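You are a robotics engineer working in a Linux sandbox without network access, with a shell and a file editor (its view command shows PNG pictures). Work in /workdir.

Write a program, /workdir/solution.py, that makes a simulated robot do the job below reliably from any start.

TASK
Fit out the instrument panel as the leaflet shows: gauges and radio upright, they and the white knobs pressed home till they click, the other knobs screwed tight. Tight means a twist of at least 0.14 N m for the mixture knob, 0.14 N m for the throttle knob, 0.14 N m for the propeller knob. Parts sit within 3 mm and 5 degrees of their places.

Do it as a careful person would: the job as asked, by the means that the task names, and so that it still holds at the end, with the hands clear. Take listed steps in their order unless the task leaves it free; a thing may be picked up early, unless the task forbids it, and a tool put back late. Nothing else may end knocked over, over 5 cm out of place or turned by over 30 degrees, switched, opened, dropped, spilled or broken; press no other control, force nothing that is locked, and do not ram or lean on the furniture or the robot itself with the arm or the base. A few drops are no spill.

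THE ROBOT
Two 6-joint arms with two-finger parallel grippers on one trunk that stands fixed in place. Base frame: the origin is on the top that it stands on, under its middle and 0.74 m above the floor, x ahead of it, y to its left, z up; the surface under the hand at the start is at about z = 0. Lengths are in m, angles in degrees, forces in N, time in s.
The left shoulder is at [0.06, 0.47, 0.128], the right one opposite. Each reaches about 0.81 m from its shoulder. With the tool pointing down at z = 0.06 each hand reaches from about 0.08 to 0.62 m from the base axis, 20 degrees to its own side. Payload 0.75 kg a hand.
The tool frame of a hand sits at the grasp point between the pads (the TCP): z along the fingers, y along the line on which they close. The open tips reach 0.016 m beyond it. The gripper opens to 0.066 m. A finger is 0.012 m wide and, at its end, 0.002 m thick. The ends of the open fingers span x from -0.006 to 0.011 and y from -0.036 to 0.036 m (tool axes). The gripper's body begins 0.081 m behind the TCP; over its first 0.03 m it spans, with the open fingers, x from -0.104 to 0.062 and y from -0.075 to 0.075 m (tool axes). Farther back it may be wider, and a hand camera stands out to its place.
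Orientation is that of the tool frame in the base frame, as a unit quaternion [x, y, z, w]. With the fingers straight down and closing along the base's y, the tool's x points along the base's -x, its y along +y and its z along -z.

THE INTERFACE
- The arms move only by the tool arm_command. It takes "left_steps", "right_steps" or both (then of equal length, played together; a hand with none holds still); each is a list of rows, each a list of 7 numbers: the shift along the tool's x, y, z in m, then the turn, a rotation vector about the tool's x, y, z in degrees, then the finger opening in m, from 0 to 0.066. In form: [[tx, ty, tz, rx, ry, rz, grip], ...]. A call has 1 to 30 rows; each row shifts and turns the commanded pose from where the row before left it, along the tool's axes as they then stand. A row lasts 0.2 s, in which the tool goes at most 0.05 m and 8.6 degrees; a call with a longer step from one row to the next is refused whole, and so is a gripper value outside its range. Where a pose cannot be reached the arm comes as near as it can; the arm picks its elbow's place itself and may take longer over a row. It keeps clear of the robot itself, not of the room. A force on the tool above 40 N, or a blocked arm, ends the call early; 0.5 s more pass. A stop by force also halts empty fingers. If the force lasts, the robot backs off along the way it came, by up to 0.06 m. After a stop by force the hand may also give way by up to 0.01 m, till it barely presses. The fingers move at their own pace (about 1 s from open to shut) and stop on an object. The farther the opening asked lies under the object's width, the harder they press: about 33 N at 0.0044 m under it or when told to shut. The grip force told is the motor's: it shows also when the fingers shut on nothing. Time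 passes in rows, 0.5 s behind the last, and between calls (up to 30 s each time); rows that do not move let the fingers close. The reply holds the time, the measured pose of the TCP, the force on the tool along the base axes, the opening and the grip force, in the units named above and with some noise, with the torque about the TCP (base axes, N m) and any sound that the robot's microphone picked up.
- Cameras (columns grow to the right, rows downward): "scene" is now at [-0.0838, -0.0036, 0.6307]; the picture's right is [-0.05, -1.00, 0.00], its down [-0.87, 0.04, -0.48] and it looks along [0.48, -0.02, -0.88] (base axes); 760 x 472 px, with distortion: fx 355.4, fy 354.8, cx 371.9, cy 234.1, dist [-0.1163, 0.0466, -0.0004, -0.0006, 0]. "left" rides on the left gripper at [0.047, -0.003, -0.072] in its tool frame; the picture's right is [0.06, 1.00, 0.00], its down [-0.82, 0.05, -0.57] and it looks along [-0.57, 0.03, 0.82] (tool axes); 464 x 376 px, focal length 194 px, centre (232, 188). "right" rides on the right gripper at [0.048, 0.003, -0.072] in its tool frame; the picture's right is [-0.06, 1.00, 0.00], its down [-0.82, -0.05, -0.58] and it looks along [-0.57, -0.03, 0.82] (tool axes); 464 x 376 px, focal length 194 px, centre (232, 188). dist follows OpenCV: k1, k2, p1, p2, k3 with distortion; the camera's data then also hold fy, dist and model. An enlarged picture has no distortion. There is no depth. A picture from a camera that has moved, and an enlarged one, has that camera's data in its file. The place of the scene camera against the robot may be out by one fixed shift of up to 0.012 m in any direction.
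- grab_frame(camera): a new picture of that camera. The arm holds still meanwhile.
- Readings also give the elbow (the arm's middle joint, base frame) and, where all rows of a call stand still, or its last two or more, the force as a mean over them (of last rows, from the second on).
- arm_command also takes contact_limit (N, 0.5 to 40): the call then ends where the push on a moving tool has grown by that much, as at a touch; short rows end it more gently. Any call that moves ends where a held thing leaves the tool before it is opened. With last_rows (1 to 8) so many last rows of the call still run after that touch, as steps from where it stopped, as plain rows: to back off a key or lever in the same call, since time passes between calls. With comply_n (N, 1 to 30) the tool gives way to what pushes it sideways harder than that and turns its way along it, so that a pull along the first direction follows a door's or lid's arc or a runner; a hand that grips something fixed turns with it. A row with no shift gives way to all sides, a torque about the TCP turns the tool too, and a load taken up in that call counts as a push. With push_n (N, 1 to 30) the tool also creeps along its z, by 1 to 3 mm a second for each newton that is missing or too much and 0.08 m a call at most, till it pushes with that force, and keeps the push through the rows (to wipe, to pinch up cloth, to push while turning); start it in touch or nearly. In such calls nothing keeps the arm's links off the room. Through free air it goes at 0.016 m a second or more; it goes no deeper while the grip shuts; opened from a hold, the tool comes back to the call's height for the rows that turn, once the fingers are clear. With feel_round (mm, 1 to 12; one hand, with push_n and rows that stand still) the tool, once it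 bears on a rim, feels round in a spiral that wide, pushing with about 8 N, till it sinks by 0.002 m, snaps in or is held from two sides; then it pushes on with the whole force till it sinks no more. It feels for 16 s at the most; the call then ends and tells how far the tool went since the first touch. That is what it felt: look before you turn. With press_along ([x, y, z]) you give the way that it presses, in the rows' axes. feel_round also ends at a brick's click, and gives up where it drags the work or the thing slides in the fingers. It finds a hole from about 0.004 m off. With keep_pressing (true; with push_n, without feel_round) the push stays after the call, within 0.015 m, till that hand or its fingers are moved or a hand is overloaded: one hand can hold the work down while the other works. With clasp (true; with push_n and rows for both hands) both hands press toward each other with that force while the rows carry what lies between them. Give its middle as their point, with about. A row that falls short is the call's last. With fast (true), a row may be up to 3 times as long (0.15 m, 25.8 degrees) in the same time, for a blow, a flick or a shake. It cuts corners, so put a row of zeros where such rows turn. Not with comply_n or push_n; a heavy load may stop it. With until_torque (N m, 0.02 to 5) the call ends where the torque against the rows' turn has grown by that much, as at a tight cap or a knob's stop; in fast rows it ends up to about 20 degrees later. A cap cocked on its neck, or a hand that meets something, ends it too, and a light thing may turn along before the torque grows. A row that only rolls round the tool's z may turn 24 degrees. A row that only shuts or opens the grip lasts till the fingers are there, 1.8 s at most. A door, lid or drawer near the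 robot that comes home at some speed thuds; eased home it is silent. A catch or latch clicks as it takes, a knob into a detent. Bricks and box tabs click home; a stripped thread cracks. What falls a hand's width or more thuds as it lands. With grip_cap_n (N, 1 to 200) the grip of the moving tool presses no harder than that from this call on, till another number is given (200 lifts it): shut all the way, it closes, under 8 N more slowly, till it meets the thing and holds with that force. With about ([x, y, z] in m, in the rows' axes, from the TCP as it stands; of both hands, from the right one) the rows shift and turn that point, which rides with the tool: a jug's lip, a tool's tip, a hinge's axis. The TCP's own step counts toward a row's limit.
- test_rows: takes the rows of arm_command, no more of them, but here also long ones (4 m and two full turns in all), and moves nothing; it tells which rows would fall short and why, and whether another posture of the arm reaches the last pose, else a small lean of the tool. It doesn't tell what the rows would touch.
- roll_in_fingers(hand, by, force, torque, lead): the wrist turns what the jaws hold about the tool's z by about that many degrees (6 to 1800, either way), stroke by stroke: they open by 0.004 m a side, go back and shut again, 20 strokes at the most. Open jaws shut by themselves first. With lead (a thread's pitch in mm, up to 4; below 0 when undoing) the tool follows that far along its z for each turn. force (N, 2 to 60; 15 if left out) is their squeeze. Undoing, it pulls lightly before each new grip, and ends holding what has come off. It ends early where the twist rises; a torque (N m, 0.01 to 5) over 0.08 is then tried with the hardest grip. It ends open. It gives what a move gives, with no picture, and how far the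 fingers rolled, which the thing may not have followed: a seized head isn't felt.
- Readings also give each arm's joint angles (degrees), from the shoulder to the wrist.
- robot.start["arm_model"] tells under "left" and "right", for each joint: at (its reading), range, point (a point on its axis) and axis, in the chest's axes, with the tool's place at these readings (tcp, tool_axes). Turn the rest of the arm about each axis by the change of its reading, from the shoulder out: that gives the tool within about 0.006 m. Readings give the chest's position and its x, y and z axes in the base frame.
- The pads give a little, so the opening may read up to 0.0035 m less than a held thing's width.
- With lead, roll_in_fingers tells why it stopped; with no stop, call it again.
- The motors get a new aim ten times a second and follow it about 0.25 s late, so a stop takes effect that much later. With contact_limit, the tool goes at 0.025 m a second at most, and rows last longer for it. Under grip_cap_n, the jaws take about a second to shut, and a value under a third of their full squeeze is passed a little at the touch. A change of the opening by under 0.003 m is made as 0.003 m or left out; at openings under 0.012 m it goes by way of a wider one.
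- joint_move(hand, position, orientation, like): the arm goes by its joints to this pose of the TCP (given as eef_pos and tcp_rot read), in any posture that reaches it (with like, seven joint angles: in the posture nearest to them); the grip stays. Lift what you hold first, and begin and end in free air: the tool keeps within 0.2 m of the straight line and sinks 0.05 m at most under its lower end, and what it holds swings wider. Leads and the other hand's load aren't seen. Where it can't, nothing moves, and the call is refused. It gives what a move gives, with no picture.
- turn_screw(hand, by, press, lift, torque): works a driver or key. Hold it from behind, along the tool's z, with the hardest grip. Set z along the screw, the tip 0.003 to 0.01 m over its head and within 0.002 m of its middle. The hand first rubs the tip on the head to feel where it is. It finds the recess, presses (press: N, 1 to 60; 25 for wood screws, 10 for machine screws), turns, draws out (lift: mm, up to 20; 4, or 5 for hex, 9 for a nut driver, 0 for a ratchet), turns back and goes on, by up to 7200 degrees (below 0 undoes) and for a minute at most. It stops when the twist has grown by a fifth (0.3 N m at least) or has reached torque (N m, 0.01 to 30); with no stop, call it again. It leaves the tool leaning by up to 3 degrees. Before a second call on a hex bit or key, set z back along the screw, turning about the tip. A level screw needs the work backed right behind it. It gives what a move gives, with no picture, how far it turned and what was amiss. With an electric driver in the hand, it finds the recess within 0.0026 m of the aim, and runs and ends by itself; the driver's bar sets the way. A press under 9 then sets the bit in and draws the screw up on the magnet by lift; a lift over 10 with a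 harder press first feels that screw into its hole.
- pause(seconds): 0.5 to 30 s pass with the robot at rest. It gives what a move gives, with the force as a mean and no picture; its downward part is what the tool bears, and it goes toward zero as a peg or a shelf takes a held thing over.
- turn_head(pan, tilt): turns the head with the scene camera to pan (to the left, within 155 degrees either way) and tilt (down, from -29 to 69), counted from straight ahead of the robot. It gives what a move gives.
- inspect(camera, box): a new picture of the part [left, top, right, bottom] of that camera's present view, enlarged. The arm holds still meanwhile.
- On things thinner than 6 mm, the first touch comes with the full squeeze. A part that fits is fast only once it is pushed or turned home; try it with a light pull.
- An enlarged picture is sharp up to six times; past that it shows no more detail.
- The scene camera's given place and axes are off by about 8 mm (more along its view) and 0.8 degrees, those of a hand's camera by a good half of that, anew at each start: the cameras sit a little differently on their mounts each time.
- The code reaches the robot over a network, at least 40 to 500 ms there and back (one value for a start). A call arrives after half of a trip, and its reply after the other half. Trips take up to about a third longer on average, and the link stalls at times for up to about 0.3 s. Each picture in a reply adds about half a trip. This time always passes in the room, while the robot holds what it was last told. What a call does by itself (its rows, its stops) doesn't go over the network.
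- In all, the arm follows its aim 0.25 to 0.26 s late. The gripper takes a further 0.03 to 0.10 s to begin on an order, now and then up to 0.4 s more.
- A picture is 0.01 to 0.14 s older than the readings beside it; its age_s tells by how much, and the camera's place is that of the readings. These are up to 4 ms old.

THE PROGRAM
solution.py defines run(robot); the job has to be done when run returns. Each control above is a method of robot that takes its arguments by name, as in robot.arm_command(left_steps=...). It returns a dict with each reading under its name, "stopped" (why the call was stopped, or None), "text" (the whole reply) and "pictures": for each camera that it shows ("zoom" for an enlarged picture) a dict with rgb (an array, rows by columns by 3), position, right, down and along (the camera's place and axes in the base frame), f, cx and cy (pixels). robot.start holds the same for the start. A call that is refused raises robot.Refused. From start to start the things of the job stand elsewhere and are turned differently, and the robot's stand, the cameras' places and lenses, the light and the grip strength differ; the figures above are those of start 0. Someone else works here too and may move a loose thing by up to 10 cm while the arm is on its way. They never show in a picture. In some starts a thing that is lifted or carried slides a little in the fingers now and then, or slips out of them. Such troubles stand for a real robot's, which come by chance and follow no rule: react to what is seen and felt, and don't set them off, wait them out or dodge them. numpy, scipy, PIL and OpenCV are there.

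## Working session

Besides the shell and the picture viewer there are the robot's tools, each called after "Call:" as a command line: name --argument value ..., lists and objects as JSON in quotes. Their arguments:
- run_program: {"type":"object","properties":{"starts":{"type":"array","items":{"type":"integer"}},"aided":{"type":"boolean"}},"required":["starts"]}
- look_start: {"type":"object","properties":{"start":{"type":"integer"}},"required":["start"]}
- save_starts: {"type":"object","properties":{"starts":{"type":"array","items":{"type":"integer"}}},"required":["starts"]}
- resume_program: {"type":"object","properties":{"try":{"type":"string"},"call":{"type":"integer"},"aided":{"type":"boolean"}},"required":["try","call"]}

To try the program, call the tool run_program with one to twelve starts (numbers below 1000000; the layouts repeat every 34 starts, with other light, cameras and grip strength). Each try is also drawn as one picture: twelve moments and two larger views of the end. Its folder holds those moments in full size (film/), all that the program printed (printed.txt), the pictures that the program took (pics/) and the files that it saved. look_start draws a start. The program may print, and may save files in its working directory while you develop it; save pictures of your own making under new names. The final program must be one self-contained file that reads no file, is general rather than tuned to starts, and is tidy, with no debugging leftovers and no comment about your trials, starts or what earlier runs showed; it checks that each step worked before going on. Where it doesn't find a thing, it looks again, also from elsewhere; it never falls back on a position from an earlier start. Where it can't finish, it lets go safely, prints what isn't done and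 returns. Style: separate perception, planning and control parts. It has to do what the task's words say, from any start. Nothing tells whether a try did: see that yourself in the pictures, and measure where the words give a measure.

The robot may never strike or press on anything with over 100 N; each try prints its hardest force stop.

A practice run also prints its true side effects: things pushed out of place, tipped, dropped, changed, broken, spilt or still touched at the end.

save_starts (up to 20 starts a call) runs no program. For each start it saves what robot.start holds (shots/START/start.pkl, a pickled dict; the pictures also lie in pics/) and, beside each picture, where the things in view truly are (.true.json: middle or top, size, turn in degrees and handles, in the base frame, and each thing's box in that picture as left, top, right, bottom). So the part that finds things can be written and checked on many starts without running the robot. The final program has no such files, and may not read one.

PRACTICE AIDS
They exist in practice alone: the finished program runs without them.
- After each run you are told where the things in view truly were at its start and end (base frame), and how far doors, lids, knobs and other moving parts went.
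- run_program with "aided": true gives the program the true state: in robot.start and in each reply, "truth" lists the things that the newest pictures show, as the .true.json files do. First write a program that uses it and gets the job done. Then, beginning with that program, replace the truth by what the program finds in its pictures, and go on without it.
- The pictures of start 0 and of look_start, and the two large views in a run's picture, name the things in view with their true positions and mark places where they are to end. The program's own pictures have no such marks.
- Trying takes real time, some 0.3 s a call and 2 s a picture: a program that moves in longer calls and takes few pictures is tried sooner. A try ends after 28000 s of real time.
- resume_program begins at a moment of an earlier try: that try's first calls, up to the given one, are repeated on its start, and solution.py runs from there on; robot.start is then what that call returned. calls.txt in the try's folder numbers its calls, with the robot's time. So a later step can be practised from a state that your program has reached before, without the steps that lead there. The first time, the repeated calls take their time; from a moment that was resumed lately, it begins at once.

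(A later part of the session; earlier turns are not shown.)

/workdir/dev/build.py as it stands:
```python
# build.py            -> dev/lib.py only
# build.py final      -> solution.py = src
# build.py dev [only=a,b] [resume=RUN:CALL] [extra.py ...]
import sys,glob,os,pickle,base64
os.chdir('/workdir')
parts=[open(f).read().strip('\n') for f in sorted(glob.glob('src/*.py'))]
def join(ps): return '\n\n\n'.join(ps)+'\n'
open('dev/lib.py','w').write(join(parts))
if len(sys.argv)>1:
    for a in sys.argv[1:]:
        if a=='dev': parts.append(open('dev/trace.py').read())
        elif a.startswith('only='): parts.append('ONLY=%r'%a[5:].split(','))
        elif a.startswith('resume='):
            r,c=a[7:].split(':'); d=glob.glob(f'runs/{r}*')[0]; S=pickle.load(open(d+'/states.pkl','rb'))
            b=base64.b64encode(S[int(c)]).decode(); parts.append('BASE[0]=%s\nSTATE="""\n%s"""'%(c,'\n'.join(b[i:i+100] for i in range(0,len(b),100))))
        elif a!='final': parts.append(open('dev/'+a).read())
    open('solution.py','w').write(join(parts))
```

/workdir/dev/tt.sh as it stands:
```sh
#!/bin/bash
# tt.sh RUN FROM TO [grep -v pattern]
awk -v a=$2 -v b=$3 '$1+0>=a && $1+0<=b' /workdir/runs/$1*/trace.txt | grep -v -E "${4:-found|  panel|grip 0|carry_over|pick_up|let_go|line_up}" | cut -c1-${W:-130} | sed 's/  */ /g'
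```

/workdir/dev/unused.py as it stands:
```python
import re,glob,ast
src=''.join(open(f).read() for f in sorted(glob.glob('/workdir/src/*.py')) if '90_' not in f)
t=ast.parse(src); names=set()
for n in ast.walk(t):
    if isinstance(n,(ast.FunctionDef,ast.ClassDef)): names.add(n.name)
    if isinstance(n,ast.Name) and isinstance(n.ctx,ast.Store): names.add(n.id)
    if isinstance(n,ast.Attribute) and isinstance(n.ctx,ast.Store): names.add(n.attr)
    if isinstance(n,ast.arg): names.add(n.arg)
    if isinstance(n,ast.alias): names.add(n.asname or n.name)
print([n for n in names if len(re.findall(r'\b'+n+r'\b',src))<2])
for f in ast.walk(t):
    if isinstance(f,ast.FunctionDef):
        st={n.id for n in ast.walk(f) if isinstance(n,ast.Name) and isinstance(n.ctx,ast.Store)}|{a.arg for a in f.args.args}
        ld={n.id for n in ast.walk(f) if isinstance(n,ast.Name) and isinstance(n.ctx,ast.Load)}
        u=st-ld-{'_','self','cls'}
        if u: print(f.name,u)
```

Call:
run_program --starts '[178,160,162,166,170,174]' --aided true

```text
start 178: the program ran to its end; ended at 1397 s after 568 calls; force stops 0; side effects: dash altitude was dropped, not set down; dash climb was dropped, not set down; dash radio was dropped, not set down; picture: runs/048_start178/film.png
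truly, at the start (base frame, m): airspeed gauge middle [0.136, 0.018, 0.017], turned 143.0 degrees; horizon gauge middle [0.475, 0.296, 0.023], turned 179.0 degrees; altitude gauge middle [0.458, 0.063, 0.02], turned 174.0 degrees; turn gauge middle [0.366, 0.193, 0.018], turned -26.0 degrees; heading gauge middle [0.14, 0.338, 0.021], turned 124.0 degrees; climb gauge middle [0.237, 0.186, 0.015], turned 13.0 degrees; radio module middle [0.406, -0.438, 0.016], turned 53.0 degrees; radio knob middle [0.322, -0.38, 0.007], turned 106.0 degrees; radio knob middle [0.449, -0.281, 0.007], turned -158.0 degrees; mixture knob middle [0.028, -0.149, 0.01], turned -83.0 degrees; throttle knob middle [0.249, -0.272, 0.01], turned -166.0 degrees; propeller knob middle [0.383, -0.256, 0.01], turned -136.0 degrees; leaflet middle [0.632, -0.059, 0.133], turned -92.0 degrees; mug middle [0.69, -0.61, 0.048], turned -110.0 degrees
truly, at the end (base frame, m): airspeed gauge middle [0.366, 0.068, 0.047], turned -90.0 degrees; horizon gauge middle [0.475, 0.296, 0.023], turned 179.0 degrees; altitude gauge middle [0.366, -0.084, 0.044], turned -90.0 degrees; turn gauge middle [0.366, 0.194, 0.018], turned -26.0 degrees; heading gauge middle [0.14, 0.338, 0.021], turned 124.0 degrees; climb gauge middle [0.288, -0.084, 0.048], turned -90.0 degrees; radio module middle [0.212, -0.008, 0.049], turned -90.0 degrees; radio knob middle [0.322, -0.38, 0.007], turned 106.0 degrees; radio knob middle [0.449, -0.281, 0.007], turned -158.0 degrees; mixture knob middle [0.028, -0.149, 0.01], turned -83.0 degrees; throttle knob middle [0.249, -0.272, 0.01], turned -166.0 degrees; propeller knob middle [0.383, -0.256, 0.01], turned -136.0 degrees
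53 DROP airspeed gauge [0.129 0.006 0.16 ]
58 Trouble: the fingers do not hold the airspeed gauge
122 Trouble: the left arm was stopped on its way
186 DROP altitude gauge [ 0.433 -0.071  0.193]
192 Trouble: the fingers do not hold the altitude gauge
351 DROP climb gauge [0.224 0.175 0.162]
356 Trouble: the fingers do not hold the climb gauge
478 DROP radio [ 0.423 -0.332  0.206]
483 Trouble: the fingers do not hold the radio

start 160: the program ran to its end; ended at 1335 s after 536 calls; force stops 1, the hardest at 42 N; side effects: none; picture: runs/048_start160/film.png
truly, at the start (base frame, m): airspeed gauge middle [0.325, 0.44, 0.017], turned -94.0 degrees; horizon gauge middle [0.459, 0.22, 0.023], turned -168.0 degrees; altitude gauge middle [0.504, 0.468, 0.02], turned -106.0 degrees; turn gauge middle [0.534, 0.317, 0.018], turned -107.0 degrees; heading gauge middle [0.332, 0.317, 0.021], turned 9.0 degrees; climb gauge middle [0.057, 0.171, 0.015], turned 95.0 degrees; radio module middle [0.236, -0.279, 0.016], turned -24.0 degrees; radio knob middle [0.268, -0.199, 0.007], turned 146.0 degrees; radio knob middle [0.073, -0.172, 0.007], turned 156.0 degrees; mixture knob middle [0.316, -0.198, 0.01], turned -9.0 degrees; throttle knob middle [0.097, -0.127, 0.01], turned 10.0 degrees; propeller knob middle [0.308, -0.421, 0.01], turned -32.0 degrees; leaflet middle [0.609, -0.026, 0.133], turned -91.0 degrees
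truly, at the end (base frame, m): airspeed gauge middle [0.366, 0.168, 0.047], turned -90.0 degrees; horizon gauge middle [0.459, 0.22, 0.023], turned -168.0 degrees; altitude gauge middle [0.366, 0.016, 0.044], turned -90.0 degrees; turn gauge middle [0.534, 0.317, 0.018], turned -107.0 degrees; heading gauge middle [0.332, 0.317, 0.021], turned 9.0 degrees; climb gauge middle [0.288, 0.016, 0.048], turned -90.0 degrees; radio module middle [0.212, 0.092, 0.049], turned -90.0 degrees; radio knob middle [0.268, -0.199, 0.007], turned 146.0 degrees; radio knob middle [0.073, -0.172, 0.007], turned 156.0 degrees; mixture knob middle [0.316, -0.198, 0.01], turned -9.0 degrees; throttle knob middle [0.097, -0.127, 0.01], turned 10.0 degrees; propeller knob middle [0.308, -0.421, 0.01], turned -32.0 degrees
50 DROP airspeed gauge [0.34  0.43  0.132]
55 Trouble: the fingers do not hold the airspeed gauge
148 DROP altitude gauge [0.512 0.416 0.139]
153 Trouble: the fingers do not hold the altitude gauge
266 DROP climb gauge [0.1   0.112 0.14 ]
271 Trouble: the fingers do not hold the climb gauge
315 Trouble: the fingers do not hold the climb gauge
350 Trouble: the climb gauge lies otherwise than it seemed
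451 DROP radio [ 0.265 -0.217  0.171]
456 Trouble: the fingers do not hold the radio

start 162: the program ran to its end; ended at 1235 s after 525 calls; force stops 3, the hardest at 40 N; side effects: none; picture: runs/048_start162/film.png
truly, at the start (base frame, m): airspeed gauge middle [0.148, 0.195, 0.017], turned -28.0 degrees; horizon gauge middle [0.57, 0.268, 0.023], turned -22.0 degrees; altitude gauge middle [0.422, 0.175, 0.02], turned -178.0 degrees; turn gauge middle [0.266, 0.214, 0.018], turned 143.0 degrees; heading gauge middle [0.111, 0.295, 0.021], turned -36.0 degrees; climb gauge middle [0.262, 0.329, 0.015], turned -55.0 degrees; radio module middle [0.33, -0.49, 0.016], turned 50.0 degrees; radio knob middle [0.341, -0.277, 0.007], turned 27.0 degrees; radio knob middle [0.462, -0.028, 0.007], turned 28.0 degrees; mixture knob middle [0.48, -0.293, 0.01], turned 120.0 degrees; throttle knob middle [0.553, -0.313, 0.01], turned -105.0 degrees; propeller knob middle [0.126, -0.276, 0.01], turned -28.0 degrees; leaflet middle [0.641, -0.052, 0.133], turned -93.0 degrees
truly, at the end (base frame, m): airspeed gauge middle [0.366, 0.068, 0.047], turned -90.0 degrees; horizon gauge middle [0.57, 0.268, 0.023], turned -22.0 degrees; altitude gauge middle [0.366, -0.084, 0.044], turned -90.0 degrees; turn gauge middle [0.275, 0.216, 0.018], turned 143.0 degrees; heading gauge middle [0.111, 0.295, 0.021], turned -36.0 degrees; climb gauge middle [0.288, -0.084, 0.048], turned -90.0 degrees; radio module middle [0.212, -0.008, 0.049], turned -90.0 degrees; radio knob middle [0.341, -0.277, 0.007], turned 27.0 degrees; radio knob middle [0.462, -0.028, 0.007], turned 28.0 degrees; mixture knob middle [0.48, -0.293, 0.01], turned 120.0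 degrees; throttle knob middle [0.553, -0.313, 0.01], turned -105.0 degrees; propeller knob middle [0.126, -0.276, 0.01], turned -28.0 degrees
52 DROP airspeed gauge [0.169 0.18  0.137]
57 Trouble: the fingers do not hold the airspeed gauge
85 Trouble: the airspeed gauge is not where the hand expects it
134 DROP altitude gauge [0.433 0.185 0.168]
139 Trouble: the fingers do not hold the altitude gauge
258 DROP climb gauge [0.291 0.297 0.15 ]
263 Trouble: the fingers do not hold the climb gauge
324 Trouble: the climb gauge lies otherwise than it seemed
432 DROP radio [ 0.359 -0.461  0.198]
437 Trouble: the fingers do not hold the radio

start 166: the program ran to its end; ended at 2863 s after 862 calls; force stops 2, the hardest at 40 N; side effects: dash altitude was dropped, not set down; dash radio was dropped, not set down; dash airspeed was dropped, not set down; picture: runs/048_start166/film.png
truly, at the start (base frame, m): airspeed gauge middle [0.439, 0.191, 0.017], turned 80.0 degrees; horizon gauge middle [0.237, 0.438, 0.023], turned -148.0 degrees; altitude gauge middle [0.346, 0.215, 0.02], turned 24.0 degrees; turn gauge middle [0.067, 0.24, 0.018], turned 98.0 degrees; heading gauge middle [0.185, 0.2, 0.021], turned 149.0 degrees; climb gauge middle [0.466, 0.091, 0.015], turned -170.0 degrees; radio module middle [0.32, -0.358, 0.016], turned -63.0 degrees; radio knob middle [0.056, -0.089, 0.007], turned -150.0 degrees; radio knob middle [0.461, -0.115, 0.007], turned -92.0 degrees; mixture knob middle [0.191, -0.383, 0.01], turned -138.0 degrees; throttle knob middle [0.494, -0.397, 0.01], turned -125.0 degrees; propeller knob middle [0.196, -0.263, 0.01], turned 83.0 degrees; leaflet middle [0.636, 0.076, 0.133], turned -92.0 degrees
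truly, at the end (base frame, m): airspeed gauge middle [0.366, 0.068, 0.047], turned -90.0 degrees; horizon gauge middle [0.237, 0.438, 0.023], turned -148.0 degrees; altitude gauge middle [0.366, -0.084, 0.044], turned -90.0 degrees; turn gauge middle [0.067, 0.24, 0.018], turned 98.0 degrees; heading gauge middle [0.185, 0.2, 0.021], turned 149.0 degrees; climb gauge middle [0.524, -0.014, 0.028], turned 178.0 degrees; radio module middle [0.212, -0.008, 0.049], turned -90.0 degrees; radio knob middle [0.056, -0.089, 0.007], turned -150.0 degrees; radio knob middle [0.461, -0.115, 0.007], turned -92.0 degrees; mixture knob middle [0.191, -0.383, 0.01], turned -138.0 degrees; throttle knob middle [0.494, -0.397, 0.01], turned -125.0 degrees; propeller knob middle [0.196, -0.263, 0.01], turned 83.0 degrees
46 Trouble: the airspeed gauge is not where the hand expects it
64 DROP airspeed gauge [0.502 0.201 0.159]
69 Trouble: the fingers do not hold the airspeed gauge
163 DROP altitude gauge [0.346 0.209 0.202]
169 Trouble: the fingers do not hold the altitude gauge
283 DROP climb gauge [0.469 0.105 0.151]
288 Trouble: the fingers do not hold the climb gauge
406 Trouble: the climb gauge is nowhere to be seen
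511 Trouble: the climb gauge is nowhere to be seen
616 Trouble: the climb gauge is nowhere to be seen
721 Trouble: the climb gauge is nowhere to be seen
721 Not done: the climb gauge: the climb gauge is nowhere to be seen
773 DROP radio [ 0.327 -0.359  0.201]
778 Trouble: the fingers do not hold the radio

start 170: the program ran to its end; ended at 1417 s after 593 calls; force stops 2, the hardest at 40 N; side effects: none; picture: runs/048_start170/film.png
truly, at the start (base frame, m): airspeed gauge middle [0.383, 0.33, 0.017], turned 105.0 degrees; horizon gauge middle [0.166, 0.201, 0.023], turned 134.0 degrees; altitude gauge middle [0.496, 0.338, 0.02], turned -138.0 degrees; turn gauge middle [0.454, -0.014, 0.018], turned 75.0 degrees; heading gauge middle [0.114, 0.301, 0.021], turned 45.0 degrees; climb gauge middle [0.399, 0.232, 0.015], turned 34.0 degrees; radio module middle [0.331, -0.331, 0.016], turned 145.0 degrees; radio knob middle [0.108, -0.123, 0.007], turned -165.0 degrees; radio knob middle [0.439, -0.18, 0.007], turned -163.0 degrees; mixture knob middle [0.083, 0.027, 0.01], turned 112.0 degrees; throttle knob middle [0.272, -0.465, 0.01], turned 157.0 degrees; propeller knob middle [0.183, -0.279, 0.01], turned -37.0 degrees; leaflet middle [0.625, -0.008, 0.133], turned -83.0 degrees
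truly, at the end (base frame, m): airspeed gauge middle [0.366, 0.068, 0.047], turned -90.0 degrees; horizon gauge middle [0.166, 0.201, 0.023], turned 134.0 degrees; altitude gauge middle [0.366, -0.084, 0.044], turned -90.0 degrees; turn gauge middle [0.454, -0.014, 0.018], turned 75.0 degrees; heading gauge middle [0.114, 0.301, 0.021], turned 45.0 degrees; climb gauge middle [0.288, -0.084, 0.048], turned -90.0 degrees; radio module middle [0.212, -0.008, 0.049], turned -90.0 degrees; radio knob middle [0.108, -0.123, 0.007], turned -165.0 degrees; radio knob middle [0.439, -0.18, 0.007], turned -163.0 degrees; mixture knob middle [0.083, 0.027, 0.01], turned 112.0 degrees; throttle knob middle [0.272, -0.465, 0.01], turned 157.0 degrees; propeller knob middle [0.183, -0.279, 0.01], turned -37.0 degrees
46 Trouble: the airspeed gauge is not where the hand expects it
63 DROP airspeed gauge [0.376 0.364 0.138]
68 Trouble: the fingers do not hold the airspeed gauge
163 DROP altitude gauge [0.518 0.333 0.165]
168 Trouble: the fingers do not hold the altitude gauge
230 Trouble: the altitude gauge lies otherwise than it seemed
296 Trouble: the altitude gauge is not where the hand expects it
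313 Trouble: the altitude gauge lies otherwise than it seemed
341 DROP climb gauge [0.4   0.139 0.155]
346 Trouble: the fingers do not hold the climb gauge
494 DROP radio [ 0.322 -0.321  0.202]
499 Trouble: the fingers do not hold the radio

start 174: the program ran to its end; ended at 923 s after 461 calls; force stops 2, the hardest at 40 N; side effects: none; picture: runs/048_start174/film.png
truly, at the start (base frame, m): airspeed gauge middle [0.382, 0.288, 0.017], turned 134.0 degrees; horizon gauge middle [0.223, 0.311, 0.023], turned 70.0 degrees; altitude gauge middle [0.413, 0.455, 0.02], turned -32.0 degrees; turn gauge middle [0.545, 0.312, 0.018], turned -26.0 degrees; heading gauge middle [0.279, 0.456, 0.021], turned -145.0 degrees; climb gauge middle [0.108, 0.28, 0.015], turned -80.0 degrees; radio module middle [0.196, -0.347, 0.016], turned 83.0 degrees; radio knob middle [0.394, -0.17, 0.007], turned 45.0 degrees; radio knob middle [0.312, -0.225, 0.007], turned -78.0 degrees; mixture knob middle [0.451, -0.098, 0.01], turned -129.0 degrees; throttle knob middle [0.479, -0.15, 0.01], turned 23.0 degrees; propeller knob middle [0.178, -0.189, 0.01], turned -165.0 degrees; leaflet middle [0.633, -0.001, 0.133], turned -83.0 degrees
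truly, at the end (base frame, m): airspeed gauge middle [0.366, 0.168, 0.047], turned -90.0 degrees; horizon gauge middle [0.223, 0.311, 0.023], turned 70.0 degrees; altitude gauge middle [0.366, 0.016, 0.044], turned -90.0 degrees; turn gauge middle [0.545, 0.312, 0.018], turned -26.0 degrees; heading gauge middle [0.279, 0.456, 0.021], turned -145.0 degrees; climb gauge middle [0.288, 0.016, 0.048], turned -90.0 degrees; radio module middle [0.212, 0.092, 0.049], turned -90.0 degrees; radio knob middle [0.394, -0.17, 0.007], turned 45.0 degrees; radio knob middle [0.312, -0.225, 0.007], turned -78.0 degrees; mixture knob middle [0.451, -0.098, 0.01], turned -129.0 degrees; throttle knob middle [0.479, -0.15, 0.01], turned 23.0 degrees; propeller knob middle [0.178, -0.189, 0.01], turned -165.0 degrees
52 DROP airspeed gauge [0.384 0.261 0.16 ]
57 Trouble: the fingers do not hold the airspeed gauge
158 DROP altitude gauge [0.443 0.405 0.14 ]
163 Trouble: the fingers do not hold the altitude gauge
255 DROP climb gauge [0.122 0.252 0.143]
260 Trouble: the fingers do not hold the climb gauge
356 DROP radio [ 0.238 -0.312  0.171]
361 Trouble: the fingers do not hold the radio
```

```bash
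cd /workdir/dev; W=150 ./tt.sh 048_start166 283 406 'zzzz' | grep -v "found \(horizon\|turn\|heading\|radio\|left\|right\|mixture\|prop\|throttle\|volume\|tuning\)" | grep -v "travel\|found climb" | head -60; python3 rl.py 048_start166 300-325
```

```text
 283 grip 0 -> 0.0
 283 carry_over
 284 give_up
 287 grip 0.066 -> 0.066
 288 PRINT Trouble: the fingers do not hold the climb gauge
 288 look_round [ 0.291 -0.082 0. ]
 291 askew climb gauge None truth ([0.524, -0.014, 0.028], 178.0, 143)
 293 askew climb gauge None truth ([0.524, -0.014, 0.028], 178.0, 143)
 296 askew climb gauge None truth ([0.524, -0.014, 0.028], 178.0, 143)
 299 askew climb gauge None truth ([0.524, -0.014, 0.028], 178.0, 143)
 301 askew climb gauge None truth ([0.524, -0.014, 0.028], 178.0, 143)
 301 tumbled climb gauge None
 301 survey
 310 strays climb gauge [array([ 0.529, -0.016, 0.029])]
 310 search_panel
 311 look_round [ 0.529 -0.016 0. ]
 313 askew climb gauge None truth ([0.524, -0.014, 0.028], 178.0, 143)
 316 askew climb gauge None truth ([0.524, -0.014, 0.028], 178.0, 143)
 319 askew climb gauge None truth ([0.524, -0.014, 0.028], 178.0, 143)
 322 askew climb gauge None truth ([0.524, -0.014, 0.028], 178.0, 143)
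 325 askew climb gauge None truth ([0.524, -0.014, 0.028], 178.0, 143)
 325 tumbled climb gauge None
 325 sweep
 330 strays climb gauge [array([ 0.535, -0.018, 0.029])]
 330 look_round [ 0.535 -0.018 0. ]
 332 askew climb gauge None truth ([0.524, -0.014, 0.028], 178.0, 143)
 335 askew climb gauge None truth ([0.524, -0.014, 0.028], 178.0, 143)
 338 askew climb gauge None truth ([0.524, -0.014, 0.028], 178.0, 143)
 341 askew climb gauge None truth ([0.524, -0.014, 0.028], 178.0, 143)
 344 askew climb gauge None truth ([0.524, -0.014, 0.028], 178.0, 143)
 344 tumbled climb gauge None
 346 strays climb gauge [array([ 0.535, -0.004, 0.029])]
 346 look_round [ 0.535 -0.004 0. ]
 349 askew climb gauge None truth ([0.524, -0.014, 0.028], 178.0, 143)
 352 askew climb gauge None truth ([0.524, -0.014, 0.028], 178.0, 143)
 355 askew climb gauge None truth ([0.524, -0.014, 0.028], 178.0, 143)
 358 askew climb gauge None truth ([0.524, -0.014, 0.028], 178.0, 143)
 361 askew climb gauge None truth ([0.524, -0.014, 0.028], 178.0, 143)
 361 tumbled climb gauge None
 380 strays climb gauge [array([ 0.539, -0.018, 0.029])]
 380 look_round [ 0.539 -0.018 0. ]
 382 askew climb gauge None truth ([0.524, -0.014, 0.028], 178.0, 143)
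 385 askew climb gauge None truth ([0.524, -0.014, 0.028], 178.0, 143)
 388 askew climb gauge None truth ([0.524, -0.014, 0.028], 178.0, 143)
 391 askew climb gauge None truth ([0.524, -0.014, 0.028], 178.0, 143)
 394 askew climb gauge None truth ([0.524, -0.014, 0.028], 178.0, 143)
 394 tumbled climb gauge None
 406 PRINT Trouble: the climb gauge is nowhere to be seen
 406 survey
```

View /workdir/tmp/m.png

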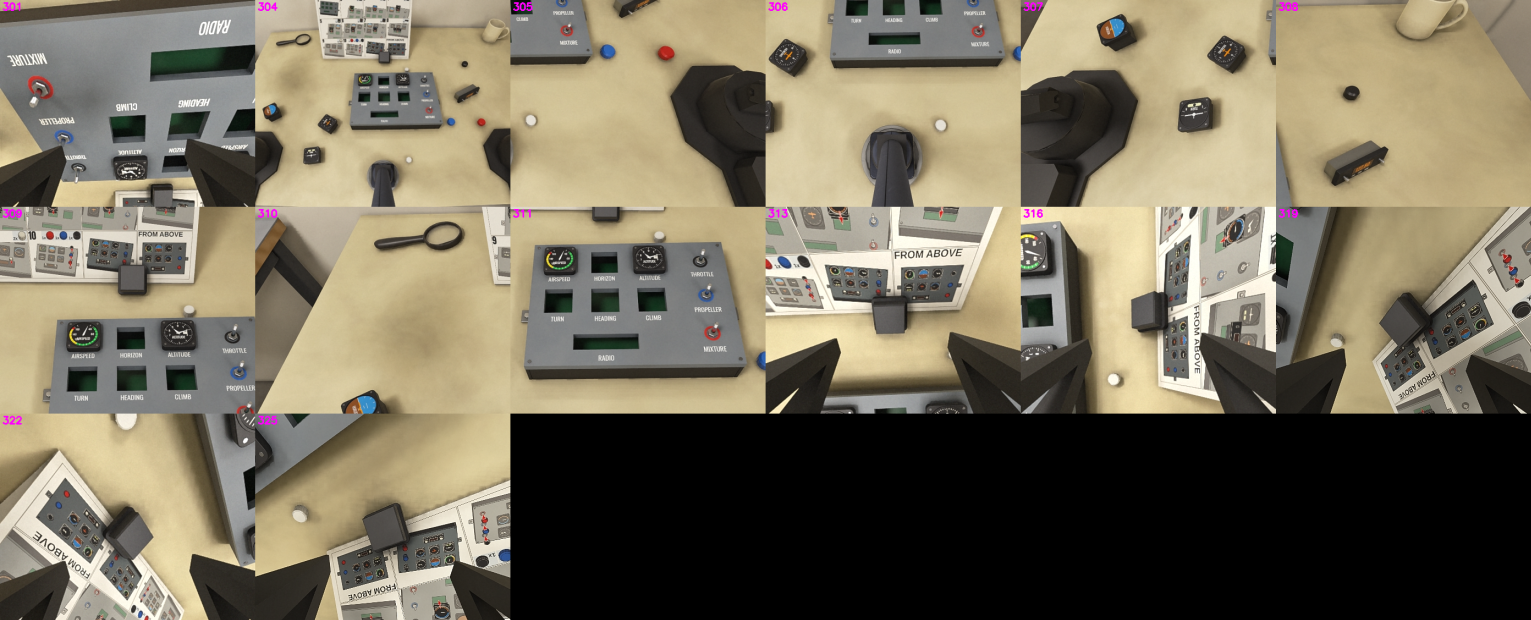

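```bash
cd /workdir/dev; python3 build.py final; awk 'length>120' ../solution.py; python3 unused.py; cp ../solution.py final_e.py; cp -r ../src src_049; wc ../solution.py; grep -n "truth\|open(\|pickle\|sabot\|DROP" ../solution.py; ls ../runs | sed 's/.*_start//' | sort -n | uniq | awk '$1>=180' | tr '\n' ' '; ls ../shots | sort -n | tail -5 | tr '\n' ' '
```

```text
[]
border {'sight', 'frame'}
righted {'frame'}
spins {'bearing', 'hemmed_in', 'frame'}
features_in {'sight', 'frame'}
stands_out_over {'solid'}
spins {'hemmed_in', 'bearing'}
grasps {'frame'}
  2436  13270 132972 ../solution.py
180 181 182 183 184 189 190 201 209 213 247 281 29 30 31 32 33 
```

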